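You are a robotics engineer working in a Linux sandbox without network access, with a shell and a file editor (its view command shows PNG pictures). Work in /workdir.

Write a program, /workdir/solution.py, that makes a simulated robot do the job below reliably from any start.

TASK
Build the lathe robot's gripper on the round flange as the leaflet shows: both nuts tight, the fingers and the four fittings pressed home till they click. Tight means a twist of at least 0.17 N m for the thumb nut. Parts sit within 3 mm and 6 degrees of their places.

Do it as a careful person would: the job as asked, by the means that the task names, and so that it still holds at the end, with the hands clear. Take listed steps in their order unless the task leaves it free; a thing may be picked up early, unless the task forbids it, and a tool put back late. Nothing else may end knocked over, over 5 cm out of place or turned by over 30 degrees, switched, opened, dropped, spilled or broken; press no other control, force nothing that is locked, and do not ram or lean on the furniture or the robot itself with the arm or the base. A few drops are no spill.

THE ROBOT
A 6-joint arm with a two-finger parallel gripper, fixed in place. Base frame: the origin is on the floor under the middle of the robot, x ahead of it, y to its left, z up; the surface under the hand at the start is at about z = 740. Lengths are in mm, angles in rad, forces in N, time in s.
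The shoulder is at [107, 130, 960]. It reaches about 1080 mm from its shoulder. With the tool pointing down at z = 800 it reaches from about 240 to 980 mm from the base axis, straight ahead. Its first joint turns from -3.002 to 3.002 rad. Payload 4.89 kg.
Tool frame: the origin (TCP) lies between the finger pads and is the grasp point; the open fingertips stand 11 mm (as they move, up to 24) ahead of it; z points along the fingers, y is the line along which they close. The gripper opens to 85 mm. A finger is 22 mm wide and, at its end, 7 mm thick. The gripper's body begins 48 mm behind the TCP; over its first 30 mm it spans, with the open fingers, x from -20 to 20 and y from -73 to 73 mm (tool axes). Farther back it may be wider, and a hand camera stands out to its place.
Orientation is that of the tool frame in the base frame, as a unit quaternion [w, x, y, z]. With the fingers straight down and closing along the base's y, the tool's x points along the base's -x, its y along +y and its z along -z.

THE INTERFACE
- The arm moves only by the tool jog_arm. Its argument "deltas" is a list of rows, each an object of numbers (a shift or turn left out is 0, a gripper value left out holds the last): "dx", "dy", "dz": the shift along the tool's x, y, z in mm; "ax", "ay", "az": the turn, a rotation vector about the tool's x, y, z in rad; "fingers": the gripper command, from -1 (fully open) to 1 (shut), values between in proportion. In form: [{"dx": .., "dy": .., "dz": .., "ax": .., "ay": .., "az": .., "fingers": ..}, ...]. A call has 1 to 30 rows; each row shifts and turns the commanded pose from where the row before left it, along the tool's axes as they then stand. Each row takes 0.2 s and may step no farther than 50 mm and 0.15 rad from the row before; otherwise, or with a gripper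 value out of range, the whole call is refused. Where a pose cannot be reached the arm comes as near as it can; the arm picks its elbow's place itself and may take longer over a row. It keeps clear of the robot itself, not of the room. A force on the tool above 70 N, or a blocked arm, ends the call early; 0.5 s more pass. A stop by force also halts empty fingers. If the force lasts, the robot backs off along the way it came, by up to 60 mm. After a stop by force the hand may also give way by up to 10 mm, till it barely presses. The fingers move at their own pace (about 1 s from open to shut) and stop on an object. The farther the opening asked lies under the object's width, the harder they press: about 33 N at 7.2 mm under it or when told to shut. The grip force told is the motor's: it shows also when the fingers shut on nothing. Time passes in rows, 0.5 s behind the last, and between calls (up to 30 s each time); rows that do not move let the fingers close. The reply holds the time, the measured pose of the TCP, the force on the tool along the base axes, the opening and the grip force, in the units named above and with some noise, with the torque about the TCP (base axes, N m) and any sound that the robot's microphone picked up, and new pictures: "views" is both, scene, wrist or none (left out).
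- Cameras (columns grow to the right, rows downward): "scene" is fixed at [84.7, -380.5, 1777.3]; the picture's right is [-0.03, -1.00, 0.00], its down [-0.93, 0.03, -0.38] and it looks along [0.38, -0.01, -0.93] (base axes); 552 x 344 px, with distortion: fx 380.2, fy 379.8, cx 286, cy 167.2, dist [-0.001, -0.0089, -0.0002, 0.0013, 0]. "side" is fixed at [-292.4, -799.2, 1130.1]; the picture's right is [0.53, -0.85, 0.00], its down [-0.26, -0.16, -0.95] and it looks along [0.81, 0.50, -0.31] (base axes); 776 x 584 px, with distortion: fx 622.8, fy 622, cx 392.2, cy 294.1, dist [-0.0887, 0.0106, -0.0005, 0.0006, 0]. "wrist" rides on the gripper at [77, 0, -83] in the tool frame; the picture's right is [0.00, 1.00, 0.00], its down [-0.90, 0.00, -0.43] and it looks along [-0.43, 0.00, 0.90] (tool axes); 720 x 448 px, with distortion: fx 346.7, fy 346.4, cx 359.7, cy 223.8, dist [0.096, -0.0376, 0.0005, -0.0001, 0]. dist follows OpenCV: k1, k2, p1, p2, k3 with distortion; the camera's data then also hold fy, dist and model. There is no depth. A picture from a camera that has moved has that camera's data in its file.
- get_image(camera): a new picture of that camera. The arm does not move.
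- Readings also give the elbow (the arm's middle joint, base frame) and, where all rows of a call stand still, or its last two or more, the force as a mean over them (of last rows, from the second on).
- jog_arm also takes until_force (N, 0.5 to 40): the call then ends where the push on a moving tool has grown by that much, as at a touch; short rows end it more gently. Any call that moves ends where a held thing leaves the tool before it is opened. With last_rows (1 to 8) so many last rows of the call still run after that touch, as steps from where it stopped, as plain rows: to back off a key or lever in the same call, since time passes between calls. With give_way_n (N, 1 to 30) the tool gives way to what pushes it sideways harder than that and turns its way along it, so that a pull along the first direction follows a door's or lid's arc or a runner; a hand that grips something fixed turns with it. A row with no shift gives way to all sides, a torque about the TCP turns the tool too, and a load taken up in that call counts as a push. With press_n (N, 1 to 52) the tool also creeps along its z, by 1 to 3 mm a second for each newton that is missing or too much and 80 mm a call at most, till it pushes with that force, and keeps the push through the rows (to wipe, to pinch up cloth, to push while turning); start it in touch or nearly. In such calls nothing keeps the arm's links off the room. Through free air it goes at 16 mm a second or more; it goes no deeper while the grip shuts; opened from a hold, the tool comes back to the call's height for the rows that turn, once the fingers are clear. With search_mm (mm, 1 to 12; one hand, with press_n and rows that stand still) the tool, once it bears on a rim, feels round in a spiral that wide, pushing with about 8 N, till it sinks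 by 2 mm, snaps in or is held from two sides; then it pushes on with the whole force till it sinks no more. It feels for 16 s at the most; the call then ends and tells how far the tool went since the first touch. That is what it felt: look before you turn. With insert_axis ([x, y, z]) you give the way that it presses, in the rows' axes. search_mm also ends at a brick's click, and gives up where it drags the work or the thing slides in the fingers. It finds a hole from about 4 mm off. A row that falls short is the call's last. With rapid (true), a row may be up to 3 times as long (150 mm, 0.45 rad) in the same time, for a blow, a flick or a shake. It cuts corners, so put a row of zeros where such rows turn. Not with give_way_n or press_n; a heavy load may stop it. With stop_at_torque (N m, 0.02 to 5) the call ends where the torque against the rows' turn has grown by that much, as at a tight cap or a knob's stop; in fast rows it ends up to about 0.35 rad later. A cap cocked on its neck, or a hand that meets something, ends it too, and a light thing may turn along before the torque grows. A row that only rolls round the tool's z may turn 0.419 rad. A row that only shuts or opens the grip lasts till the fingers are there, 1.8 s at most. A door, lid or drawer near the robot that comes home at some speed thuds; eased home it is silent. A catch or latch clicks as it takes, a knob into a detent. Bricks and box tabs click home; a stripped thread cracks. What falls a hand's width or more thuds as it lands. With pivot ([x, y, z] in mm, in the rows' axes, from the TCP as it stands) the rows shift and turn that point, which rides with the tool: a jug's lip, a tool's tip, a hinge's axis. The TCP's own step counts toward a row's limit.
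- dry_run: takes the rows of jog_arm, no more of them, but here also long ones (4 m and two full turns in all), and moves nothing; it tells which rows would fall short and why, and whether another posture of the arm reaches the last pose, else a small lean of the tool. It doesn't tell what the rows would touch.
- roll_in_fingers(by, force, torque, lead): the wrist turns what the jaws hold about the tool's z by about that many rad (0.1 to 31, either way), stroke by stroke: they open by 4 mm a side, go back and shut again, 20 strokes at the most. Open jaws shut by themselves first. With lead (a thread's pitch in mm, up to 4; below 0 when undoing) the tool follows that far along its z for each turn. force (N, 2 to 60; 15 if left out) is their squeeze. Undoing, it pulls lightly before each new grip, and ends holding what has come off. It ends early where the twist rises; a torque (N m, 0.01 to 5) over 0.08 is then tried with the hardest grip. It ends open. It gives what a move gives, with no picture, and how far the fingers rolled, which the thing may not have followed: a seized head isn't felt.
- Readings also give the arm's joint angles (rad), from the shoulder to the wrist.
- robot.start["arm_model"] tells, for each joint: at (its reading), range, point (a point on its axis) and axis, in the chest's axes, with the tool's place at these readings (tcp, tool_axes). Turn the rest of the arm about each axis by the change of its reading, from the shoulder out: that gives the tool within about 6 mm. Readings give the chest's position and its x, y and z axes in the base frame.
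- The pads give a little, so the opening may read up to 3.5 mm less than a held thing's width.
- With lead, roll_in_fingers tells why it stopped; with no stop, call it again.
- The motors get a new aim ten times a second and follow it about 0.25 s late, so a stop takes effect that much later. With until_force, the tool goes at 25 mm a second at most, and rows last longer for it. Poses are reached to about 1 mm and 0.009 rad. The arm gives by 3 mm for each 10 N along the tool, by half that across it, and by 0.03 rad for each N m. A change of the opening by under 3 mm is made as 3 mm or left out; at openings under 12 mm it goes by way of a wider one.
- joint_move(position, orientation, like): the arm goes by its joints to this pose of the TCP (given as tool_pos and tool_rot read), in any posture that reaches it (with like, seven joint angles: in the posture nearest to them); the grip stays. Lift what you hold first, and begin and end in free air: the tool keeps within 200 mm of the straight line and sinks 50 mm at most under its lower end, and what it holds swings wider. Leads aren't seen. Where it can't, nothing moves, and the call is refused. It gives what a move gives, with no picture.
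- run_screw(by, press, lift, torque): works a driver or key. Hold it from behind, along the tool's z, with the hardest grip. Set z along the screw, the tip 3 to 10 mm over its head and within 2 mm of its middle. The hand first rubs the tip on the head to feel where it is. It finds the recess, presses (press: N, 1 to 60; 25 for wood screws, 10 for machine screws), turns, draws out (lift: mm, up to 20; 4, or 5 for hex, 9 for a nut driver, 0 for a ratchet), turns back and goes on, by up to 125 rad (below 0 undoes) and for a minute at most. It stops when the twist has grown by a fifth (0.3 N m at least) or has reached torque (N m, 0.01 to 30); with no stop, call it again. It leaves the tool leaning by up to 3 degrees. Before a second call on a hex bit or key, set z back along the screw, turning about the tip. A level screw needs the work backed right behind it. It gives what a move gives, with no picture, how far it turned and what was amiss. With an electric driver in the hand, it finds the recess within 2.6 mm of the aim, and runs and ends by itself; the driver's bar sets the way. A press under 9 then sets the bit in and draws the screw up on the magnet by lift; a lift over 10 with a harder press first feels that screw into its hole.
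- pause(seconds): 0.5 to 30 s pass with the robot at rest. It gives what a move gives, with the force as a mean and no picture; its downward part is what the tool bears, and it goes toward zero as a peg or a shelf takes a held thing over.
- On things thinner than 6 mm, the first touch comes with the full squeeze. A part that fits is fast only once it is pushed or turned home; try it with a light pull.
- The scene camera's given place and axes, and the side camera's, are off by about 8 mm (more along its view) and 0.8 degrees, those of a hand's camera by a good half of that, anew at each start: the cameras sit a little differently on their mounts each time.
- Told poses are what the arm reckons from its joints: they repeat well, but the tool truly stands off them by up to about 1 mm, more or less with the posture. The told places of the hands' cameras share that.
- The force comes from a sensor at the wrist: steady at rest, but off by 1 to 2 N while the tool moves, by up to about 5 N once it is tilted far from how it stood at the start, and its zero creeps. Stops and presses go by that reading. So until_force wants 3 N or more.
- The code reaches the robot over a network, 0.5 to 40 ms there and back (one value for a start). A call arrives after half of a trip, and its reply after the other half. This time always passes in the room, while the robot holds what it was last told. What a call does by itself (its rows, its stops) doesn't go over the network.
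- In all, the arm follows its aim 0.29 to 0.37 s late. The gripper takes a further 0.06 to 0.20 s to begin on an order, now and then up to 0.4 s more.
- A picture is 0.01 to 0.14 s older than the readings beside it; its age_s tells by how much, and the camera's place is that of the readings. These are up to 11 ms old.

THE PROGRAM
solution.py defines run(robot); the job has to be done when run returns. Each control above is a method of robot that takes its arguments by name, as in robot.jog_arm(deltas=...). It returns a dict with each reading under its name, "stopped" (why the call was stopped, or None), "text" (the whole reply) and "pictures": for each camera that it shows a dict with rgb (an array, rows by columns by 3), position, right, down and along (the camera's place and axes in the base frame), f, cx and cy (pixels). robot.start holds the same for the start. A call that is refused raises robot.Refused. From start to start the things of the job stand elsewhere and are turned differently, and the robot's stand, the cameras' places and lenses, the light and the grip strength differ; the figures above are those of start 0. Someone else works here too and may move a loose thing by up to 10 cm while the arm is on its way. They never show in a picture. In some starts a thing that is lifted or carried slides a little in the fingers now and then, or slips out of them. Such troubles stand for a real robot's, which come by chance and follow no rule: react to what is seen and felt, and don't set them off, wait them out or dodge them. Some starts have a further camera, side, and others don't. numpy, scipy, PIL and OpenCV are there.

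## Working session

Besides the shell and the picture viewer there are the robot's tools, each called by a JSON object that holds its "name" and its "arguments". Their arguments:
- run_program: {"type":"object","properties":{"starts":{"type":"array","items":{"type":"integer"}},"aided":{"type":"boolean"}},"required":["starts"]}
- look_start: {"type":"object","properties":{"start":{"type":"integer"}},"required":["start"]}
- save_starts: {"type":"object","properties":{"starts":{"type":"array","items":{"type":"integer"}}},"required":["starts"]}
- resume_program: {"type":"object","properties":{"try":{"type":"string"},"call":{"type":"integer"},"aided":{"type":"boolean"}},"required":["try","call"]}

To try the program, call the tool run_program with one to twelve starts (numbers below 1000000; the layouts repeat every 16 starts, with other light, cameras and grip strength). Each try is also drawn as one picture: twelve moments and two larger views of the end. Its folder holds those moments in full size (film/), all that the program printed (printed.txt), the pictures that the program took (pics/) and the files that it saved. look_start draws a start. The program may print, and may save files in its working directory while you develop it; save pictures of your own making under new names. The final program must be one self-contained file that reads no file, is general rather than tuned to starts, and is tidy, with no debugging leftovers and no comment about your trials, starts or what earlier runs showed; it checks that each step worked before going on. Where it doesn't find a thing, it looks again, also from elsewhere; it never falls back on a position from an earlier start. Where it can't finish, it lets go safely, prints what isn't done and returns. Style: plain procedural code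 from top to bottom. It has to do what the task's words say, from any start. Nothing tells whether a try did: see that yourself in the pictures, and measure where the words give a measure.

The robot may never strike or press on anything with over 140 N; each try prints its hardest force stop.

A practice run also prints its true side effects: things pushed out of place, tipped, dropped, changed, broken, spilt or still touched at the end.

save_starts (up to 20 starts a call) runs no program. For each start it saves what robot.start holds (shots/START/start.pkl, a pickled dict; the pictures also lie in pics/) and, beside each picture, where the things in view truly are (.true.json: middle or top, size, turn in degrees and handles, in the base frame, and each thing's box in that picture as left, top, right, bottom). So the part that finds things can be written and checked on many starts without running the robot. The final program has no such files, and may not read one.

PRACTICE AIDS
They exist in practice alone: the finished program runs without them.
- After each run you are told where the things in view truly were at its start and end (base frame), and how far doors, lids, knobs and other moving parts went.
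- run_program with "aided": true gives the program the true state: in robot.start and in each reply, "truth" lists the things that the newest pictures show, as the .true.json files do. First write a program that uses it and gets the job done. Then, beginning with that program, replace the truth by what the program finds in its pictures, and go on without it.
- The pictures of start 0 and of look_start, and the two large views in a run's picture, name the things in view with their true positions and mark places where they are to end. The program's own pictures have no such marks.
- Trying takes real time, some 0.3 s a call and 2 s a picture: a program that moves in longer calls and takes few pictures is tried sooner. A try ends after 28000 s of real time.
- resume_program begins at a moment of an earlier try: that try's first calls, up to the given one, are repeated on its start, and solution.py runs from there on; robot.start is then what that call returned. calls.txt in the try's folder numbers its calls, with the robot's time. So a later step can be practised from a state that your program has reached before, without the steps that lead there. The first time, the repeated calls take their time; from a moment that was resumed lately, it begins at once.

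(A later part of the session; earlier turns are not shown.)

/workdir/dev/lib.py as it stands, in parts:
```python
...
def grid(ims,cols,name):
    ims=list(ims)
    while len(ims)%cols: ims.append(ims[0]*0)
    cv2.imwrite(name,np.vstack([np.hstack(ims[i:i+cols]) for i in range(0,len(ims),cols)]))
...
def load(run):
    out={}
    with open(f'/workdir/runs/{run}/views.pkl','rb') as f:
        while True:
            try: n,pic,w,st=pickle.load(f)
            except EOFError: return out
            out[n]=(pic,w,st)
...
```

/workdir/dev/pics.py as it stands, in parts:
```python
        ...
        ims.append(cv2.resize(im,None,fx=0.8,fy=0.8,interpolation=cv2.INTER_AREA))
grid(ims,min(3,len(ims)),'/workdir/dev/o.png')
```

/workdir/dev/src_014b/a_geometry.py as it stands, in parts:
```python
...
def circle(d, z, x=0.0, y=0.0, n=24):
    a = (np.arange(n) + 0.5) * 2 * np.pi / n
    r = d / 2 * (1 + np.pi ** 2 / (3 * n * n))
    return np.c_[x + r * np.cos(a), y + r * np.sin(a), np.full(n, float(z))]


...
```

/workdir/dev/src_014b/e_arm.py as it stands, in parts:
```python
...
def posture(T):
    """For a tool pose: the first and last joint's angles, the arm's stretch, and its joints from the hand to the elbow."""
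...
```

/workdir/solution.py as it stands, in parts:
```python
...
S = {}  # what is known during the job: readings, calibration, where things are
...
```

```bash
cd /workdir && cat src/g_pick.py
```

```text
# ---------------------------------------------------------------- choosing a grip

# How a standing part is taken for its seat: the grip's middle along its x, the fingertips' height over its foot, its width there.
GRIPS = {'orange fitting': (0, 27, 14), 'brass nozzle': (0, 30, 12), 'red valve': (0, 24, 16), 'blue valve': (0, 24, 16),
         'spring': (0, 3, 21.5), 'housing': (0, 10, 56), 'piston': (0, 19, 10), 'jaw guide': (0, 6, 56), 'wedge': (0, 9, 24),
         'jaw': (2.3, 21, 16), 'cover': (0, 1.8, 56), 'nut': (0, 21, 22), 'finger': (0, 8, 28), 'pad': (-3.5, 10, 26)}
HOOKS = {'housing': (0, 8), 'jaw guide': (0, 6), 'cover': (24, 4.5)}  # a hole to drag a plate by: its x, and how deep to go


def turns(kind):
    """The turns about its own axis that leave a part looking the same."""
    count = PARTS[kind][2] or 24
    return [upright(0, 0, 0, yaw) for yaw in np.arange(count) * 2 * np.pi / count]


def make_grip(kind, tool, width):
    """A grip: the tool's pose in the part's frame, the part's width, the opening to come with, and how far the fingers reach over it."""
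    local = apply(inv(tool), SHAPES[kind]['cloud'])
    reach = fingertip(width) - local[abs(local[:, 0]) < 16, 2].min(initial=fingertip(width))
    return dict(tool=tool, width=width, opening=width + 9 if width else 0, reach=reach)


def grip_room(pose, grip, points):
    """The room that the hand has at a part in this pose and on its way there; none where the arm does not reach."""
    T = pose @ grip['tool']
    if not (reachable(T) and reachable(backed(T, grip['reach'] + 5))) or lowest(T, grip['width']) < -3:
        return -99
    return min(room(backed(T, d), grip['opening'], points) for d in np.linspace(0, grip['reach'] + 25, 3))


def strain(T):
    """How awkward a pose is for the wrist."""
    away = outward(T[:3, 3])
    return abs(posture(T)[1]) / 3 + 4 * max(0, -T[:2, 2] @ [np.cos(away), np.sin(away)])


def best_seating(kind, seat, grip):
    """Of the turns in which a part may sit, the one that suits the hand best: the room that it leaves, and the part's pose."""
    points = obstacles()
    poses = [seat @ t for t in turns(kind)]
    rooms = [grip_room(raised(pose, DROP.get(kind, 0)), grip, points) for pose in poses]
    return max(zip(rooms, poses), key=lambda r: min(r[0], 8) - 3 * strain(r[1] @ grip['tool']))


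def plan_pick(thing, seat):
    """The grip from above with which a part can go straight to its seat, or None."""
    kind, points = thing['kind'], obstacles(thing)
    x, height, width = GRIPS[kind]
    plans = []
    for heading in (0, np.pi) if PARTS[kind][2] else np.arange(24) * np.pi / 12:
        grip = make_grip(kind, frame([x, 0, height + fingertip(width)], pointing_down(heading)), width)
        gap = grip_room(thing['pose'], grip, points)
        if abs(thing['pose'][2, 2] - 1) < 0.01 and gap > 2 and (not PARTS[kind][2] or best_seating(kind, seat, grip)[0] > 0):
            plans.append((min(gap, 12) - 3 * strain(thing['pose'] @ grip['tool']), grip))
    return max(plans, key=lambda p: p[0])[1] if plans else None


def sections(kind, axes, step):
    """Lines through a part along the y of these axes: their x and z, where they enter and leave, and if a face is square to them."""
    grid = np.dstack(np.meshgrid(*[np.arange(-40, 41) * step] * 2))
    points, (low, high) = grid @ axes[:, ::2].T + UP * SHAPES[kind]['top'] / 2, np.full((2, 81, 81), np.nan)
    for normals, offsets in SHAPES[kind]['hulls']:
        rate = normals @ axes[:, 1] + 1e-9
        t = (offsets - points @ normals.T) / rate
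        enter, leave = t[..., rate < 0].max(-1), t[..., rate > 0].min(-1)
        low, high = np.fmin(low, np.where(enter < leave, enter, np.nan)), np.fmax(high, np.where(enter < leave, leave, np.nan))
    square = np.minimum(*(np.hypot(*np.gradient(side, step)) for side in (low, high))) < 0.27
    return [a[low < high] for a in (grid, low, high, square)]


def pinches(kind):
    """All grips along a part's axes that hold it firmly: the tool's pose in its frame, the width, and how unsure the hold is."""
    step, middle, found = 2 if kind in PLATES else 1, UP * SHAPES[kind]['top'] / 2, []
    weight = mass_centre(kind) - middle
    for axes in [np.roll(np.eye(3), k, 0) for k in range(3 if PARTS[kind][2] else 2)]:
        grid, low, high, square = sections(kind, axes, step)
        for tilt in [turn([0, angle, 0]) for angle in np.radians(np.arange(0, 360, 10))]:
            xz = grid @ tilt[::2, ::2]
            tips = np.array([(x, xz[abs(xz[:, 0] - x) < 11, 1].min(initial=99) + depth)
                             for x in np.arange(-7, 8) * 3 * step for depth in range(4, 27, 2)])
            beside, behind = abs(xz[:, 0] - tips[:, :1]), tips[:, 1:] - xz[:, 1]
            near = (beside < 12.5) & (behind > -1.5)
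            y0, y1 = np.where(near, low, 99).min(1), np.where(near, high, -99).max(1)
            touch = (beside < 10) & (behind > 1) & square & (low < y0[:, None] + 1) & (high > y1[:, None] - 1)
            for i in np.flatnonzero((touch.sum(1) * step ** 2 > 10) & (y1 - y0 < 70)):
                width, lever = y1[i] - y0[i], norm(xz[touch[i]].mean(0) - (weight @ axes @ tilt)[::2])
                tool = frame(middle, axes @ tilt) @ frame([tips[i, 0], y0[i] + width / 2, tips[i, 1] - fingertip(width)])
                doubt = 4 / step / np.sqrt(touch[i].sum()) + lever / 30
                found += [(tool @ upright(0, 0, 0, yaw), width, doubt) for yaw in (0, np.pi)]
    return [np.array(column) for column in zip(*found)]


def grip_costs(ways, plane, least):
    """How poor each grip is while the part lies over this plane: endless where the hand has less than the least gap to it."""
    down = plane[:3] @ ways['tools'][:, :3, :3]
    hand = (ways['boxes'] * np.stack([down, abs(down)], 1)[:, :, None]).sum((1, 3)).max(1)
    gap = -hand - ways['tools'][:, :3, 3] @ plane[:3] - plane[3]
    return np.where((gap > least) & (down[:, 2] > 0.49), 2 - 2 * down[:, 2] + np.maximum(3 - gap, 0) / 4, np.inf)


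def regrips(kind):
    """The ways to turn a part over: its grips, and for each of its faces how many moves it takes to stand it up from there,
    what it costs to set it down there with each grip, and the best grips for the next move."""
    if kind not in S['regrips']:
        ways = S['regrips'][kind] = dict(zip(('tools', 'widths', 'doubts'), pinches(kind)), faces=resting_faces(kind))
        ways['boxes'] = np.array([hand_boxes(width) for width in ways['widths']])
        picks, puts = (np.array([grip_costs(ways, face, least) for face in ways['faces']]) for least in (1.3, -3))
        level = ways['faces'][:, 2]
        moves = np.where((level < -0.999) | ((level > 0.999) & (kind in EITHER_WAY_UP)), 0, np.inf)
        onward = {}
        for count in (1, 2, 3):
            costs = picks + puts[moves < count].min(0) + ways['doubts']
            for face in np.flatnonzero(np.isinf(moves) & (costs.min(1) < np.inf)):
                moves[face], onward[face] = count, [i for i in costs[face].argsort()[:6] if costs[face, i] < np.inf]
        ways.update(moves=moves, puts=puts, onward=onward)
    return S['regrips'][kind]


def free_spots(thing):
    """A few places on the table that are well within reach and have room all round; the best come first."""
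    spots, points = S['spots'], obstacles(thing)
    spots = spots[abs(norm((spots - S['shoulder'])[:, :2], axis=1) - 600) < 190]
    merit = np.minimum(KDTree(points[:, :2]).query(spots[:, :2])[0], 130) - 0.06 * norm(spots - middle_of(thing), axis=1)
    chosen = []
    for spot in spots[np.argsort(-merit)]:
        if len(chosen) < 4 and all(norm(spot - other) > 70 for other in chosen):
            chosen.append(spot)
    return chosen


def plan_place(kind, face, grip, spots, points):
    """A free place to set a part down on this face, turned so that the hand can do so and can go on from there; or None."""
    ways = regrips(kind)
    end = resting(kind, ways['faces'][face])
    nexts = [make_grip(kind, ways['tools'][i], ways['widths'][i]) for i in ways['onward'].get(face, [])]
    for spot in spots:
        goals = [upright(*spot, yaw) @ end for yaw in np.arange(24) * np.pi / 12]
        for goal in sorted(goals, key=lambda g: sum(strain(g @ each['tool']) for each in [grip] + nexts[:1])):
            if grip_room(goal, grip, points) > 10 and part_room(kind, goal, points) > 25:
                if not nexts or any(grip_room(goal, each, points) > 10 for each in nexts):
                    return goal
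    return None


def plan_shift(thing):
    """A grip and a new place for a part: standing if that can be done in one go, else as near to standing as it gets."""
    kind, points, spots = thing['kind'], obstacles(thing), free_spots(thing)
    ways, options = regrips(kind), []
    for spin in turns(kind)[:1 if PARTS[kind][2] else 12]:
        pose = thing['pose'] @ spin
        costs = grip_costs(ways, np.r_[-pose[2, :3], S['table'] - pose[2, 3]], 1.3) + ways['doubts']
        costs = costs + ways['puts'] + 10 * ways['moves'][:, None]
        options += [(costs[:, i].min(), costs[:, i].argmin(), i, spin) for i in np.flatnonzero(costs.min(0) < np.inf)]
    tries = 0
    for _, face, i, spin in sorted(options, key=lambda o: o[0]):
        pose = thing['pose'] @ spin
        if tries < 60 and reachable(pose @ ways['tools'][i]):
            grip = make_grip(kind, ways['tools'][i], ways['widths'][i])
            if grip_room(pose, grip, points) > 2 and room(pose @ grip['tool'], grip['width'] + 1.5, cloud_of(kind, pose)) > 0:
                goal, tries = plan_place(kind, face, grip, spots, points), tries + 1
                if goal is not None:
                    ways['doubts'] += 0.3 * (abs(ways['tools'] - grip['tool']) < [0.3, 0.3, 0.3, 8]).all((1, 2))
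                    return dict(grip, tool=spin @ grip['tool']), goal @ inv(spin)
    return None


def plan_drag(thing):
    """For a plate that cannot be gripped: a hold with a corner of the shut fingertips in its hole, and a shift to free table."""
    kind, pose, points, plans = thing['kind'], thing['pose'], obstacles(thing), []
    x, depth = HOOKS[kind]
    hooks = [pose @ frame([side * x, 0, SHAPES[kind]['top'] - depth], pointing_down(heading))
             @ frame([-depth / np.tan(2 * tilt), 0, 0], turn([0, tilt, 0])) @ frame([11 * np.sign(tilt), 0, -fingertip(0)])
             for tilt in np.radians((-22, 22, -28, 28, -34, 34, -42, 42)) for heading in np.arange(4) * np.pi / 2 for side in (-1, 1)]
    for T in [T for T in hooks if reachable(raised(T, 30)) and reachable(T) and room(T, 0, points) > 8][:3]:
        least = min(part_room(kind, pose, points) - 1, 20)
        for heading in np.arange(24) * np.pi / 12:
            for length in (30, 60, 90, 120):
                shift = frame([length * np.cos(heading), length * np.sin(heading), 0])
                gap, end = part_room(kind, shift @ pose, points), (shift @ pose)[:3, 3]
                if gap < least or not reachable(shift @ T) or room(shift @ T, 0, points) < 8 or inside_table(end) < 80:
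                    break
                plans.append((min(gap, 40) - max(0, norm((end - S['shoulder'])[:2]) - 860) - 10 * strain(T) - length / 20,
                              make_grip(kind, inv(pose) @ T, 0), shift))
    return max(plans, key=lambda p: p[0])[1:] if plans else None


# ---------------------------------------------------------------- picking up and setting down

def reach_for(thing, grip, views):
    """Look at a part once more from just over it, then slide the fingers in. Returns the part, or None if it is not as it was."""
    kind = thing['kind']
    open_to(grip['opening'])
    travel(drawn_in(backed(thing['pose'] @ grip['tool'], grip['reach'] + 25)))
    view = photo()
    pose, found = fit_on_table(SHAPES[kind], [view], thing['pose'], (5, 3, 2, 2))
    review(views + [view], thing)
    thing = nearest(kind, middle_of(thing), 5)
    show('last', kind, [view], pose, found, ranks())  #DEV
    if thing and found > max(0.35, fit_on_table(SHAPES[kind], [view], thing['pose'], (3, 2))[1] - 0.06):
        thing['pose'] = pose
        if slide_in(pose @ grip['tool'], grip):
            return thing
    log('NOT AS IT WAS', kind)  #DEV
    return None


def slide_in(T, grip):
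    """Bring the fingers to their place at a part. Returns whether they got there without meeting anything."""
    settle(backed(T, grip['reach'] + 4))
    if move(T, until_force=7):
        move(drawn_in(backed(T, grip['reach'] + 25)))
        return False
    settle(T)
    return True


def draw_out(held):
    """A part that lies partly under the flange's rim is drawn out before it is lifted."""
    points = apply(inv(S['flange']), cloud_of(held['kind'], held['source']))
    inmost = points[norm(points[:, :2], axis=1).argmin()]
    under = FLANGE_RADIUS + 3 - norm(inmost[:2])
    if under > 0 and inmost[2] < -10:
        way = frame(S['flange'][:3, :2] @ inmost[:2] * under / norm(inmost[:2]))
        log('DRAW OUT', under)  #DEV
        move(raised(way @ S['aim'], 1.5), until_force=10)
        held['source'] = way @ held['source']


def grasp(thing, grip):
    """Shut the fingers, lift and look. Returns whether the part sits well in the hand; if not, it is left where it was."""
    open_to(0)
    S['opening'] = S['reply']['grip_width']
    if abs(S['opening'] - grip['width']) > 4:
        log('BAD WIDTH', S['opening'])  #DEV
        let_go(grip)
        return False
    forget(thing)
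    miss = inv(tool_pose()) @ thing['pose'] @ grip['tool']
    squared = frame([miss[0, 3], np.median(S['off centre'] or [0]), miss[2, 3]], turn([0, turn_of(miss[:3, :3])[1], 0]))
    held = S['held'] = dict(kind=thing['kind'], pose=squared @ inv(grip['tool']), grip=grip, source=thing['pose'])
    draw_out(held)
    move(drawn_in(raised(S['aim'], 30)))
    if not follow_held(photo()) or norm(apply(held['pose'] @ grip['tool'], [0, 0, 15]) - [0, 0, 15]) > 6:
        log('PUT BACK')  #DEV
        set_down(held['source'])
    return S['held'] is not None


def let_go(grip):
    S['held'] = None
    if norm(S['reply']['wrist_force']) > 4:
        move(tool_pose())
    open_to(grip['opening'])
    move(drawn_in(backed(S['aim'], grip['reach'] + 20)))


def follow_held(view):
    """Bring the held part's pose up to date: it may have slid down or swung between the pads. Returns whether it was seen."""
    held, tool, pads = S['held'], view['tool'], frame([0, 0, fingertip(S['opening']) - 6])
    model = SHAPES[held['kind']]

    def slid(pose, x):
        return frame(-x[0] * UP) @ tool @ pads @ nudge([0, x[1], 0, 0, x[2], 0]) @ inv(tool @ pads) @ pose

    def refit(start, stiffness):
        x, found = fit(model, [view], lambda x: [inv(slid(start, x)) @ view['cam']], np.zeros(3), (4, 3, 2, 2), [3, 3, stiffness])
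        pose = inv(tool) @ slid(start, x)
        change = inv(pads) @ pose @ inv(held['pose']) @ pads
        drop = (tool[:3, :3] @ change[:3, 3]) @ -UP
        size = max(drop / 2.5, -drop / 4.5, norm(turn_of(change[:3, :3])) / 0.07)
        length = seen_edges(model, view, inv(tool @ pose) @ view['cam'])[3].sum()
        return (found - CHANCE) * length * np.interp(size, [0.5, 1.8], [1.55, 1]), found, size, pose

    before, drops, results = tool @ held['pose'], np.arange(-6, held['grip']['reach'], 2), []
    for arcs, stiffness, least in (([0], 1e6, 0), (range(-24, 25, 3), 3, 0.42)):
        starts = [before] + search(model, [view], [slid(before, (drop, 0, arc)) for drop in drops for arc in arcs], 0, 1)[:4]
        results += [r for r in (refit(start, stiffness) for start in starts) if r[1] >= least]
        _, found, size, pose = max(results, key=lambda r: r[0])
        if found > 0.45:
            break
    change = inv(pads) @ pose @ inv(held['pose']) @ pads  #DEV
    show('hand', held['kind'], [view], tool @ pose, found, change[:3, 3].round(1), round(np.degrees(turn_of(change[:3, :3])[1]), 1))  #DEV
    if found > 0.5:
        S['off centre'].append((pose @ held['grip']['tool'])[1, 3])
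    if found > 0.33 and size > 1:
        held['pose'] = pose
    held['pose'] = frame([0, np.median(S['off centre'] or [0]) - (held['pose'] @ held['grip']['tool'])[1, 3], 0]) @ held['pose']
    return found > 0.33


def set_down(goal):
    """Stand the held part on the table, by touch."""
    held = S['held']
    travel(drawn_in(raised(goal @ inv(held['pose']), 25)))
    follow_held(photo())
    T = goal @ inv(held['pose'])
    T = raised(T, max(-1.5, 1 - lowest(T, held['grip']['width'])))
    if not settle(raised(T, 7), until_force=4):
        jog([raised(T, h) for h in np.linspace(6, 0, 7)], until_force=3)
    log('set down at', (inv(goal) @ tool_pose() @ held['pose'])[:3, 3], np.degrees(turn_of((inv(goal) @ tool_pose() @ held['pose'])[:3, :3])))  #DEV
    let_go(held['grip'])
    S['things'].append(dict(kind=held['kind'], pose=goal, mark=1.0))


def shift(thing, views):
    """Move a part to where it is easier to take, standing it up if it lies. Returns whether there was a way to try."""
    plan = plan_shift(thing)
    if plan:
        grip, goal = plan
        log('SHIFT', thing['kind'], grip['width'], (inv(S['flange']) @ goal)[:3, 3], goal[2, 2], np.degrees(np.arccos(-0.9999 * np.array([(p @ grip['tool'])[2, 2] for p in (thing['pose'], goal)]))))  #DEV
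        thing = reach_for(thing, grip, views)
        if thing and grasp(thing, grip):
            set_down(goal)
        return True
    plan = thing['kind'] in PLATES and plan_drag(thing)
    if plan:
        grip, way = plan
        log('DRAG', thing['kind'], way[:3, 3])  #DEV
        thing = reach_for(thing, grip, views)
        if thing:
            move(way @ S['aim'], until_force=25)
            thing['pose'] = tool_pose() @ inv(grip['tool'])
            move(raised(tool_pose(), 30))
    return bool(plan)


def clear_round(thing):
    """Move the nearest loose neighbour of a part out of the way. Returns whether there was one to move."""
    spot = middle_of(thing)
    for other in sorted(loose(), key=lambda t: norm(middle_of(t) - spot)):
        if other is not thing and norm(middle_of(other) - spot) < 140 and plan_shift(other):
            views = inspect(other)
            other = nearest(other['kind'], middle_of(other), 30)
            return other is None or shift(other, views)
    return False


def fetch(kind, seat):
    """Get a part of this kind into the hand, held so that it can go to its seat."""
    for _ in range(12):
        thing, views = locate(kind, seat[:3, 3])
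        grip = plan_pick(thing, seat)
        if grip:
            thing = reach_for(thing, grip, views)
            if thing and grasp(thing, grip):
                return
        elif not shift(thing, views) and not clear_round(thing):
            break
    raise Trouble('the %s could not be picked up' % kind)
```

```bash
cd /workdir && cat src/h_build.py dev/hooks.py dev/drops.py dev/lib.py dev/ev.sh
```

```text
# ---------------------------------------------------------------- putting in place

# The steps in the leaflet's order: the part, its seat on the flange (x, y, z, turn), and how far above it the way in begins.
STEPS = [(kind, (x, y, -12.5, 0), 12.5) for kind, (x, y) in PORTS.items()] + [
    ('spring', (0, 0, 0, 0), 6), ('housing', (0, 0, 0, 0), 76), ('piston', (0, 0, 14, 0), 16), ('jaw guide', (0, 0, 30, 0), 46),
    ('wedge', (0, 0, 36, 0), 18), ('jaw', (21, 0, 36, 0), 18), ('jaw', (-21, 0, 36, np.pi), 18), ('cover', (0, 0, 54, 0), 24),
    ('nut', (52, 0, 62, 0), 14), ('nut', (-52, 0, 62, 0), 14), ('finger', (23.4, 0, 63, 0), 15), ('finger', (-23.4, 0, 63, np.pi), 15),
    ('pad', (17.6, 0, 83, 0), 28), ('pad', (-17.6, 0, 83, np.pi), 28)]
DROP = {'wedge': 9.5}  # the fingers do not fit into the guide, so the wedge slides the last of its way
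DOWN = {'wedge': 11, 'nut': 8, 'finger': 5}  # how high over its seat a part may stop and yet be in; 2.5 for the others
SUNK = {'piston': 12, 'wedge': 15, 'jaw': 16.5, **dict.fromkeys(PORTS, 12.6)}  # how much of a seated part is out of sight
CARRIERS = {'finger': ('jaw', 27), 'pad': ('finger', 15)}  # what a part goes on where that has play, and how much of it is hidden
CLICKING = (*PORTS, 'finger')
TWIST = 0.25  # N m


def built():
    return [t for t in S['things'] if t.get('built')]


def foot_over(seat):
    return (tool_pose() @ S['held']['pose'])[2, 3] - seat[2, 3]


def press(force, **options):
    jog([S['aim']] * 10, press_n=force, insert_axis=list(map(float, -S['aim'][2, :3])), **options)


def upper_part(kind, height):
    """A part's shape without the edges under this height."""
    return dict(SHAPES[kind], edges=SHAPES[kind]['edges'][SHAPES[kind]['edges'][:, 2] >= height])


def drift(model, view, pose):
    """How far a thing on the table stands off its pose, as the view shows it."""
    x, found = fit(model, [view], lambda x: [inv(frame([*x, 0]) @ pose) @ view['cam']], np.zeros(2), (6, 4, 3, 2, 2), 3.0)
    log('  # drift', x, found)  #DEV
    return frame([*x, 0]) if found > 0.3 and norm(x) < 3.5 else np.eye(4)


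def line_up(seat, depth):
    """Hold the part over its seat and look at both. Returns the seat as seen from there, or None if the grip is no good."""
    held = S['held']
    kind = held['kind']
    travel(raised(seat @ inv(held['pose']), depth + 25))
    view = photo()
    if not follow_held(view) or grip_room(raised(seat, DROP.get(kind, 0)), dict(held['grip'], tool=inv(held['pose'])), obstacles()) < -1.5:
        return None
    view['clear'][outline(view, kind, view['tool'] @ held['pose'], 3)] = 0
    if kind in CARRIERS:
        carrier = min([t for t in built() if t['kind'] == CARRIERS[kind][0]], key=lambda t: norm(t['pose'][:2, 3] - seat[:2, 3]))
        return drift(upper_part(*CARRIERS[kind]), view, carrier['pose']) @ seat
    for thing in built():
        view['clear'][outline(view, thing['kind'], thing['pose'], 3)] = 0
    return drift(SHAPES['flange'], view, S['flange']) @ seat


def lower(kind, seat, depth, width):
    """Lower the held part into its seat, feeling round where it catches. Returns whether it went in."""
    T, down = seat @ inv(S['held']['pose']), DOWN.get(kind, 2.5)
    settle(raised(T, depth + 3), until_force=6)
    for again in (False, True):
        if again:
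            move(raised(T, foot_over(seat) + 1), until_force=15)
        move(raised(T, DROP.get(kind, -1.5)), until_force=6)
        log('foot', foot_over(seat), (inv(seat) @ tool_pose() @ S['held']['pose'])[:2, 3])  #DEV
        if foot_over(seat) > down:
            press(10, search_mm=width)
            log('searched', foot_over(seat), (inv(seat) @ tool_pose() @ S['held']['pose'])[:2, 3])  #DEV
        if foot_over(seat) < down + (3.5 if kind == 'nut' else 1.2):
            return True
    return False


def click_home(clicks):
    """Press the held part till it clicks; where nothing is heard, a light pull tells whether it is fast."""
    for force in (28, 40):
        press(force)
        if S['clicks'] > clicks:
            return True
    move(tool_pose())
    fast = move(raised(S['aim'], 6), until_force=4)
    log('NO CLICK; fast', fast)  #DEV
    if fast:
        press(28)
    return bool(fast)


def roll(angle, **options):
    S['held'] = None
    reply = heard(S['robot'].roll_in_fingers(by=angle, force=15, lead=float(np.sign(angle)), **options))
    S['aim'], S['opening'] = tool_pose(), reply['grip_width']
    return reply['stopped'] or ''


def tighten(seat, grip):
    """Run a nut down its stud till it takes the twist. Returns whether it did."""
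    T = raised(seat @ grip['tool'], min(foot_over(seat), 6) if S['held'] else 0)
    if norm(swing(T[:3, 2], S['aim'][:3, 2])) > 0.03 or tool_pose()[2, 3] - T[2, 3] > 3:
        S['held'] = None
        open_to(grip['opening'])
        settle(T)
    return any('rose to the torque' in roll(31, torque=TWIST) for _ in range(6))


def put(kind, seat, depth):
    """Bring the held part home and let go of it. Returns whether it went in; if not, it is put back."""
    held = S['held']
    for width in (3, 4, 6):
        seen, clicks = line_up(seat, depth), S['clicks']
        if seen is None:
            break
        if lower(kind, seen, depth, width) and (kind not in CLICKING or click_home(clicks)):
            tight = kind != 'nut' or tighten(seen, held['grip'])
            let_go(held['grip'])
            if not tight:
                raise Trouble('a nut did not become tight')
            return True
        log('RETRY', kind)  #DEV
        move(raised(tool_pose(), max(5, depth + 10 - foot_over(seat))))
    log('PUT BACK', kind)  #DEV
    set_down(held['source'])
    return False


def part_over(kind, seat):
    """The pose of the part that is seen in or over a seat, or None. A second view is taken unless it is plainly home."""
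    model, views = upper_part(kind, SUNK.get(kind, 0)), [photo()]
    for second in (False, True):
        if second:
            views.append(look_at(apply(seat, [0, 0, model['top']]), yaw_of(S['flange']) + np.pi / 2, 60, 170))
        results = []
        for start, bonus in ((seat, 0.12), (search(model, views, [raised(seat, h) for h in range(80)], 1, 1)[0], 0)):
            x, found = fit(model, views, lambda x: [inv(frame(x) @ start) @ v['cam'] for v in views], np.zeros(3), (4, 3, 2, 2), 20.0)
            results.append((found + bonus, frame(x) @ start))
        found, pose = max(results, key=lambda r: r[0])
        show('done', kind, views, pose, found, (pose - seat)[2, 3].round(1))  #DEV
        if found > 0.44 and (second or (pose - seat)[2, 3] < 3):
            return pose
    return None


def build_in(kind, seat, depth):
    """One step of the leaflet: fetch a part, bring it home, and see that it is there."""
    S['overview'] = overview()
    for _ in range(8):
        fastened = False
        try:
            if not S['held']:
                fetch(kind, seat)
            grip = S['held']['grip']
            seat = best_seating(kind, seat, grip)[1]
            if not put(kind, seat, depth):
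                continue
            fastened = True
        except Slipped:
            held, spot = S['held'], (tool_pose() @ S['held']['pose'])[:3, 3]
            log('SLIPPED', held['kind'], apply(inv(S['flange']), spot), (inv(S['flange']) @ held['source'])[:3, 3])  #DEV
            grip = held['grip']
            let_go(grip)
            look_round(held['kind'], np.r_[spot[:2], S['table']])
            log_things()  #DEV
            if not missing(kind) or norm((spot - seat[:3, 3])[:2]) > 15:
                continue
        pose = seat if fastened and kind in CLICKING else part_over(kind, seat)
        if pose is None:
            look_round(kind, seat[:3, 3])
        elif (pose - seat)[2, 3] < 3.5 and (fastened or kind not in (*CLICKING, 'nut')):
            S['things'].append(dict(kind=kind, pose=seat, fixed=True, built=True, grip=grip))
            return
        else:
            log('TAKE AGAIN', kind)  #DEV
            take_out(dict(kind=kind, pose=pose), grip, fastened)
    raise Trouble('the %s is not in its place' % kind)


def return_to(thing, grip):
    """Bring the open fingers round a part on the flange. Returns whether they got there."""
    open_to(grip['opening'])
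    travel(backed(thing['pose'] @ grip['tool'], grip['reach'] + 20))
    return slide_in(thing['pose'] @ grip['tool'], grip)


def take_out(thing, grip, fastened):
    """Take a part again that stands too high over its seat; a nut is undone first."""
    if return_to(thing, grip):
        if fastened and thing['kind'] == 'nut':
            roll(-19)
            thing['pose'] = tool_pose() @ inv(grip['tool'])
        grasp(thing, grip)


def try_nut(nut):
    """Tightening the second nut may have eased the first."""
    if not (return_to(nut, nut['grip']) and tighten(nut['pose'], nut['grip'])):
        raise Trouble('a nut did not become tight')
    let_go(nut['grip'])


def stand_clear():
    """Put down what is in the hand, where it came from, and take the hand away from the work."""
    try:
        if S['held']:
            set_down(S['held']['source'])
    except Slipped:
        S['held'] = None
    if 'spots' in S:
        look_over(0, 0, elevation=65, distance=400)


def run(robot):
    chest = np.array(robot.start['chest position'], float)
    S.update({'robot': robot, 'reply': robot.start, 'table': 740.0, 'correction': np.eye(4), 'held': None, 'things': [], 'clicks': 0,
              'off centre': [], 'regrips': {}, 'opening': robot.start['grip_width'], 'shoulder': chest + robot.start['arm_model']['point'][0]})
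    S['aim'] = tool_pose()
    S['mount'] = inv(S['aim']) @ make_view(robot.start['pictures']['wrist'])['told']
    try:
        get_bearings()
        for kind, place, depth in STEPS:
            log('STEP', kind)  #DEV
            build_in(kind, S['flange'] @ upright(*place), depth)
            if [t['kind'] for t in built()[-2:]] == ['nut', 'nut']:
                try_nut(built()[-2])
        print('The gripper is built.')
    except (Trouble, robot.Refused) as trouble:
        log('TROUBLE', trouble)  #DEV
        print('Not done: %s. Still to fit: %s.' % (trouble, ', '.join(step[0] for step in STEPS[len(built()):])))
    except Exception:  #DEV
        import traceback; log(traceback.format_exc()); print('CRASH')  #DEV
    try:
        stand_clear()
    except (Trouble, robot.Refused) as trouble:
        print('The hand could not be taken clear: %s.' % trouble)
    finish_log()  #DEV


import pickle, time, re
np.set_printoptions(suppress=True, precision=2, linewidth=200, legacy='1.25')
LOG = dict(lines=[], tiles=[], n=0, views=[], t0=time.time())
def log(*a):
    LOG['lines'].append(' '.join(str(round(float(x), 2)) if isinstance(x, (float, np.floating)) else str(x) for x in a))
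    with open('log.txt', 'a') as f: f.write(LOG['lines'][-1] + '\n')
def extra(reply):
    known = ('t:', 'tool_pos', 'tool_rot', 'wrist_force', 'torque', 'grip_width', 'grip_force', 'joint angles', 'elbow', 'chest', 'mean force', 'stopped', 'picture', 'wrist', 'scene', 'joints allow')
    return ' | '.join(l for l in reply['text'].split('\n') if l.strip() and not l.strip().lower().startswith(known))[:400]
def log_things():
    for t in S['things']:
        R = inv(S['flange']) @ t['pose']
        log('thing', t['kind'], R[:3, 3].round(1), round(np.degrees(yaw_of(R))), R[2, 2].round(1), t.get('mark', 0.0))
def keep(view):
    LOG['n'] += 1
    view['n'] = LOG['n']
    log('photo', LOG['n'])
    pic = dict(view['picture']); pic['rgb'] = cv2.imencode('.png', pic['rgb'])[1]
    state = {k: S[k] for k in ('table', 'correction', 'mount', 'flange', 'white', 'held', 'opening', 'shoulder', 'aim', 'spots', 'edges', 'off centre') if k in S}
    state['things'] = [{k: v for k, v in t.items() if k != 'view'} for t in S['things']]
    if state.get('held'): state['held'] = {k: v for k, v in state['held'].items() if k != 'view'}
    with open('views.pkl', 'ab') as f: pickle.dump((LOG['n'], pic, view['width'], state), f)
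def show(tag, kind, views, pose, found, *more):
    R = inv(S['flange']) @ pose
    log('  #', tag, kind, views[-1].get('n'), R[:3, 3].round(2), round(np.degrees(yaw_of(R)), 1), 'found', float(found), *more)
    size = 190
    for view in views:
        _, uv, n, _ = seen_edges(SHAPES[kind], view, inv(pose) @ view['cam'])
        if len(uv) < 5: continue
        c = (uv.min(0) + uv.max(0)) / 2; half = (uv.max(0) - uv.min(0)).max() / 2 + 16
        k = size / (2 * half)
        M = np.array([[-k, 0, size / 2 + k * c[0]], [0, -k, size / 2 + k * c[1]]])
        im = cv2.warpAffine(view['rgb'][:, :, ::-1].astype(np.uint8), M, (size, size), flags=cv2.INTER_CUBIC)
        for p in (uv @ M[:, :2].T + M[:, 2])[::2]: cv2.circle(im, (int(p[0] * 16), int(p[1] * 16)), 8, (255, 0, 255), -1, cv2.LINE_AA, 4)
        cv2.putText(im, '%s %s %s %.2f' % (view.get('n'), tag, kind[:6], found), (2, 12), 0, 0.4, (0, 255, 255), 1)
        LOG['tiles'].append(im)
def finish_log():
    log('END', S['reply']['t'], 'real', round(time.time() - LOG['t0']))
    T = LOG['tiles']
    for i in range(0, len(T), 60):
        ims = T[i:i + 60]
        while len(ims) % 10: ims.append(ims[0] * 0)
        cv2.imwrite('sheet%d.jpg' % (i // 60), np.vstack([np.hstack(ims[j:j + 10]) for j in range(0, len(ims), 10)]))
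def ranks():
    r = S.pop('ranks', [[]])
    return [' '.join('%s/%.1f/%d:%.2f' % (t['kind'][:6], t['pose'][2, 2], np.degrees(yaw_of(t['pose'])), t['mark']) for t in x) for x in r[-3:]]


# practice only: let parts go on purpose, to try the recovery
import zlib
DR = dict(done=set())
_line_up, _look_round = line_up, look_round
def line_up(seat, depth):
    if 'rng' not in DR:
        DR['rng'] = np.random.default_rng(zlib.crc32(np.asarray(S['robot'].start['pictures']['wrist']['rgb']).tobytes()))
        DR['first'] = DR['rng'].integers(1, 18)
        log('DROPS from step', DR['first'])
    rng, step, held = DR['rng'], len(built()), S['held']
    if step not in DR['done']:
        DR['done'].add(step)
        over = step >= DR['first']
        if over or rng.random() < 0.2:
            poses = sum(route(raised(seat @ inv(held['pose']), depth + 25)), [])
            near = np.array([norm(((T @ held['pose'])[:2, 3] - S['flange'][:2, 3])) for T in poses])
            ks = np.flatnonzero((near < 85) if over else (near > 85))
            if len(ks):
                k = int(rng.choice(ks))
                if k > 3: jog(poses[:k - 3])
                rows = []
                for j in range(max(k - 3, 0), min(k + 1, len(poses))):
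                    d = inv(S['aim']) @ poses[j]; S['aim'] = poses[j]
                    rows.append(dict(zip(('dx', 'dy', 'dz', 'ax', 'ay', 'az'), map(float, np.r_[d[:3, 3], turn_of(d[:3, :3])]))))
                    if j >= k - 1: rows[-1]['fingers'] = float(max(-1, 1 - (held['grip']['width'] + 8) / 42.5))
                heard(S['robot'].jog_arm(deltas=rows))
                S['opening'] = S['reply']['grip_width']
                log('DROP', held['kind'], 'over' if over else 'table')
                raise Slipped
    return _line_up(seat, depth)
def look_round(kind, spot):
    _look_round(kind, spot)
    if COLLECT and missing(kind) and norm((spot - S['flange'][:3, 3])[:2]) < 150:
        open_to(S['overview'][0]['width'])
        ns = [v['n'] for v in S['overview']]
        for v in S['overview']:
            travel(v['aim']); ns.append(photo()['n'])
        open_to(0)
        for h in (0, 1.5, -1.5, 2.8):
            ns.append(look_at(apply(S['flange'], [0, 0, 30]), yaw_of(S['flange']) + np.pi / 2 + h, 60, 250)['n'])
        log('COLLECT', kind, len(built()), ns)
        raise Trouble('collected')
COLLECT = True
import pickle,glob,sys,json,os,time
exec(''.join(open(f).read() for f in sorted(glob.glob('/workdir/src/[a-z]_*.py'))))
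np.set_printoptions(suppress=True,linewidth=200,precision=2)
def data(s):
    return pickle.load(open(f'/workdir/runs/00{6 if s<8 else 7}_start{s}/data.pkl','rb'))
def truth(s):
    out={}
    for f in glob.glob(f'/workdir/shots/{s}/pics/*.true.json'):
        j=json.load(open(f))
        for t in (j if isinstance(j,list) else j.get('things',j)):
            out[(t['name'],tuple(t.get('middle',t.get('top'))))]=t
    return list(out.values())
def grid(ims,cols,name):
    ims=list(ims)
    while len(ims)%cols: ims.append(ims[0]*0)
    cv2.imwrite(name,np.vstack([np.hstack(ims[i:i+cols]) for i in range(0,len(ims),cols)]))
def truth(s):
    out={}
    for f in glob.glob(f'/workdir/shots/{s}/pics/*.true.json'):
        for t in json.load(open(f))['things']: out[(t['name'],tuple(t['centre']))]=t
    return list(out.values())
def overlay(model,views,pose,size=200,pad=12,text=None):
    out=[]
    for view in views:
        _,uv,n,_=seen_edges(model,view,inv(pose)@view['cam'])
        if len(uv)<5: continue
        c=(uv.min(0)+uv.max(0))/2; half=(uv.max(0)-uv.min(0)).max()/2+pad
        k=size/(2*half)
        M=np.array([[-k,0,size/2+k*c[0]],[0,-k,size/2+k*c[1]]])
        im=cv2.warpAffine(view['rgb'][:,:,::-1].astype(np.uint8),M,(size,size),flags=cv2.INTER_CUBIC)
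        for p in uv@M[:,:2].T+M[:,2]: cv2.circle(im,(int(p[0]*16),int(p[1]*16)),10,(255,0,255),-1,cv2.LINE_AA,4)
        if text: cv2.putText(im,text,(2,12),0,0.4,(0,255,255),1)
        out.append(im)
    return out
def setup(s):
    d=data(s);F,C,M=pickle.load(open('/workdir/dev/cals.pkl','rb'))[s]
    S.clear();S.update(table=F[2,3]-36,correction=C,mount=M,flange=F)
    return [make_view(v[1],v[3]) for v in d['views']]
def setup(s):
    d=data(s);F,C,M=pickle.load(open('/workdir/dev/cals.pkl','rb'))[s]
    S.clear();S.update(table=F[2,3]-36,correction=C,mount=M,flange=F,things=[])
    V=[make_view(v[1],v[3]) for v in d['views']]
    S['white']=np.mean([np.median(chroma(sample(v['rgb'],project(v,v['cam'],apply(F,circle(60,0)))[None]))[0],0) for v in V[:8]],0)
    return V
def load(run):
    out={}
    with open(f'/workdir/runs/{run}/views.pkl','rb') as f:
        while True:
            try: n,pic,w,st=pickle.load(f)
            except EOFError: return out
            out[n]=(pic,w,st)
def restore(V,n):
    pic,w,st=V[n];S.clear();S.update(st);S['regrips']={}
    v=make_view(dict(pic,rgb=cv2.imdecode(pic['rgb'],1)),w);v['tool']=v['told']@inv(S['mount']);v['n']=n
    return v
def log(*a): pass
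def show(*a): pass
def bgr(v): return np.ascontiguousarray(v['picture']['rgb'][::-1,::-1,::-1])
def ranks(): return ''
#!/bin/bash
# events of a run batch: ev.sh 014
for d in /workdir/runs/$1_start*; do echo "== $(basename $d)"; grep "SLIPPED\|GONE\|SHIFT\|DRAG\|RETRY\|NOT AS\|TAKE AGAIN\|NO CLICK\|BAD WIDTH\|END\|TROUBLE\|PUT BACK\|ON THE WAY\|DROP\|DRAW\|COLLECT\|Error" $d/log.txt | tr -s ' ' | cut -c1-110 | uniq -c | sed 's/^ *1 //; s/^ *//' | paste -sd';'; done
```

```bash
cd /workdir && export OMP_NUM_THREADS=1 OPENBLAS_NUM_THREADS=1 && cat solution.py | tail -40 && cat > dev/t25.py <<'E'
exec(open('/workdir/dev/lib.py').read())
import collections
for s in (53,2):
    sh,res=pickle.load(open(f'/workdir/runs/016_start{s}/dry.pkl','rb'))
    S['shoulder']=sh
    print(s,sh,len(res))
    c=collections.Counter(re.sub(r'[-\d.]+','#',r[2])[:150] for r in res) if (re:=__import__('re')) else 0
    for k,v in c.most_common(8): print('  ',v,repr(k))
E
python dev/t25.py
```

```text
    return aim @ frame(-S['mount'][:3, 3] - distance * S['mount'][:3, 2])


def look_at(point, heading, elevation=70, distance=200):
    """Take a picture of a place, from the free and reachable stand that is nearest to the one asked for."""
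    points = obstacles()
    stands = [(abs(dh) + abs(de) / 40 + dd / 80, looking(point, heading + dh, elevation + de, distance + dd))
              for dh in np.arange(-3, 3.1, 0.5) for de in (0, -12, 12, -24, -36) for dd in (0, 40, 90, 160)]
    for _, T in sorted(stands, key=lambda s: s[0]):
        if reachable(T) and T[2, 2] < -0.75 and room(T, S['opening'], points) > 18 and lowest(T, S['opening']) > 55:
            travel(T)
            return photo()
    raise Trouble('there is no stand to look from')


def outward(point):
    return np.arctan2(*(point - S['shoulder'])[1::-1])

def log(*a): pass
def run(robot):
    import pickle
    chest = np.array(robot.start['chest position'], float)
    S.update({'robot': robot, 'reply': robot.start, 'table': 740.0, 'shoulder': chest + robot.start['arm_model']['point'][0]})
    S['aim'] = tool_pose()
    rng = np.random.default_rng(int(abs(S['aim'][:3, 3].sum() * 10)) % 1000); out = []
    while len(out) < 450:
        a = rng.uniform(-2.1, 0.4); r = rng.uniform(330, 800)
        if rng.random() < 0.6: a = rng.uniform(-2.0, -1.1)
        tilt = rng.uniform(0, 1.05); d = rng.uniform(0, 6.3)
        T = frame(S['shoulder'] * [1, 1, 0] + [r * np.cos(a), r * np.sin(a), rng.uniform(760, 950)], turn([tilt * np.cos(d), tilt * np.sin(d), 0]) @ pointing_down(rng.uniform(0, 6.3)))
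        if not reachable(T) or lowest(T, 20) < 0: continue
        poses = between(S['aim'], T); poses = poses[::-1][::len(poses) // 25 + 1][::-1]
        rows = []; A = S['aim']
        for P in poses:
            step = inv(A) @ P; A = P
            rows.append(dict(zip(('dx', 'dy', 'dz', 'ax', 'ay', 'az'), map(float, np.r_[step[:3, 3], turn_of(step[:3, :3])]))))
        try: text = robot.dry_run(deltas=rows)['text']
        except robot.Refused as e: text = 'REFUSED ' + str(e)
        out.append((T, len(rows), text))
    pickle.dump((S['shoulder'], out), open('dry.pkl', 'wb'))
53 [ 59.8   0.  960.1] 450
   352 'every row is in reach'
   13 "would fall short: row #, #, #, #, # (row #: the arm would meet the robot's body; short by # mm and # rad; no clear posture reaches the last pose from "
   11 "would fall short: row # (row #: the arm would meet the robot's body; short by # mm and # rad; no clear posture reaches the last pose from here; it doe"
   11 "would fall short: row #, #, #, #, #, #, #, # (row #: the arm would meet the robot's body; short by # mm and # rad; no clear posture reaches the last p"
   9 "would fall short: row #, #, #, #, #, #, # (row #: the arm would meet the robot's body; short by # mm and # rad; no clear posture reaches the last pose"
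   8 "would fall short: row #, #, #, # (row #: the arm would meet the robot's body; short by # mm and # rad; no clear posture reaches the last pose from her"
   8 "would fall short: row #, # (row #: the arm would meet the robot's body; short by # mm and # rad; no clear posture reaches the last pose from here; it "
   7 "would fall short: row #, #, #, #, #, # (row #: the arm would meet the robot's body; short by # mm and # rad; no clear posture reaches the last pose fr"
2 [ 60.1   0.  960. ] 450
   342 'every row is in reach'
   13 "would fall short: row #, #, #, #, #, # (row #: the arm would meet the robot's body; short by # mm and # rad; no clear posture reaches the last pose fr"
   12 "would fall short: row #, #, #, # (row #: the arm would meet the robot's body; short by # mm and # rad; no clear posture reaches the last pose from her"
   12 "would fall short: row #, # (row #: the arm would meet the robot's body; short by # mm and # rad; no clear posture reaches the last pose from here; it "
   11 "would fall short: row #, #, #, #, # (row #: the arm would meet the robot's body; short by # mm and # rad; no clear posture reaches the last pose from "
   9 "would fall short: row #, #, #, #, #, #, # (row #: the arm would meet the robot's body; short by # mm and # rad; no clear posture reaches the last pose"
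   8 "would fall short: row #, #, # (row #: the arm would meet the robot's body; short by # mm and # rad; no clear posture reaches the last pose from here; "
   7 "would fall short: row #, #, #, #, #, #, #, # (row #: the arm would meet the robot's body; short by # mm and # rad; no clear posture reaches the last p"
```

```bash
cd /workdir && export OMP_NUM_THREADS=1 OPENBLAS_NUM_THREADS=1 && cat > dev/t25.py <<'E'
exec(open('/workdir/dev/lib.py').read())
import collections,re
import matplotlib; matplotlib.use('Agg'); import matplotlib.pyplot as plt
fig,ax=plt.subplots(2,3,figsize=(15,9))
for k,s in enumerate((53,2)):
    sh,res=pickle.load(open(f'/workdir/runs/016_start{s}/dry.pkl','rb'))
    S['shoulder']=sh
    R=[]
    for T,n,text in res:
        first,last,st,j=posture(T)
        bad=0 if 'every' in text else 1 if 'body' in text else 2
        if bad==2: print(text[:200])
        R.append((first,last,st,j[4][2],j[2][2],*T[:3,3],bad))
    R=np.array(R)
    c=np.array(['g','r','b'])[R[:,-1].astype(int)]
    ax[k,0].scatter(R[:,0],R[:,2],c=c,s=8);ax[k,1].scatter(R[:,0],R[:,3],c=c,s=8);ax[k,2].scatter(R[:,5],R[:,6],c=c,s=8)
    print('bad first max',np.sort(R[R[:,-1]==1,0])[-5:],'good min',np.sort(R[R[:,-1]==0,0])[:5])
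plt.savefig('dev/o.png',dpi=70)
print([r[2] for r in res if 'body' in r[2]][0])
E
python dev/t25.py
```

```text
Traceback (most recent call last):
  File "/workdir/dev/t25.py", line 3, in <module>
    import matplotlib; matplotlib.use('Agg'); import matplotlib.pyplot as plt
    ^^^^^^^^^^^^^^^^^
ModuleNotFoundError: No module named 'matplotlib'
```

```bash
cd /workdir && export OMP_NUM_THREADS=1 OPENBLAS_NUM_THREADS=1 && cat > dev/t25.py <<'E'
exec(open('/workdir/dev/lib.py').read())
import collections,re
def sc(x,y,c,name):
    im=np.full((400,480,3),255,np.uint8)
    for a,b,k in zip(x,y,c): cv2.circle(im,(int(20+440*(a-x.min())/np.ptp(x)),int(380-350*(b-y.min())/np.ptp(y))),2,[(0,160,0),(0,0,255),(255,0,0)][int(k)],-1)
    cv2.putText(im,'%s x %.2f..%.2f y %.0f..%.0f'%(name,x.min(),x.max(),y.min(),y.max()),(2,14),0,.45,(0,0,0),1);return im
ims=[]
for k,s in enumerate((53,2)):
    sh,res=pickle.load(open(f'/workdir/runs/016_start{s}/dry.pkl','rb'))
    S['shoulder']=sh
    R=[]
    for T,n,text in res:
        first,last,st,j=posture(T)
        bad=0 if 'every' in text else 1 if 'body' in text else 2
        if bad==2: print(text[:200])
        R.append((first,last,st,j[4][2],j[2][2],*T[:3,3],bad))
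    R=np.array(R);c=R[:,-1]
    ims+=[sc(R[:,0],R[:,2],c,'first/stretch'),sc(R[:,0],R[:,3],c,'first/elbow z'),sc(R[:,5],R[:,6],c,'xy')]
    print('bad first max',np.sort(R[R[:,-1]==1,0])[-5:],'good min',np.sort(R[R[:,-1]==0,0])[:5])
grid(ims,3,'dev/o.png')
print([r[2] for r in res if 'body' in r[2]][0])
E
python dev/t25.py
```

```text
bad first max [-1.91 -1.91 -1.88 -1.87 -1.72] good min [-2.03 -2.03 -2.03 -2.02 -2.02]
bad first max [-1.94 -1.93 -1.93 -1.93 -1.9 ] good min [-2.06 -2.04 -2.04 -2.04 -2.01]
would fall short: row 15, 16, 17, 18, 19, 20, 21 (row 15: the arm would meet the robot's body; short by 12.0 mm and 0.227 rad; no clear posture reaches the last pose from here; it does with the tool turned by [-0.279, 0.367, -0.262] rad about the base axes)
```

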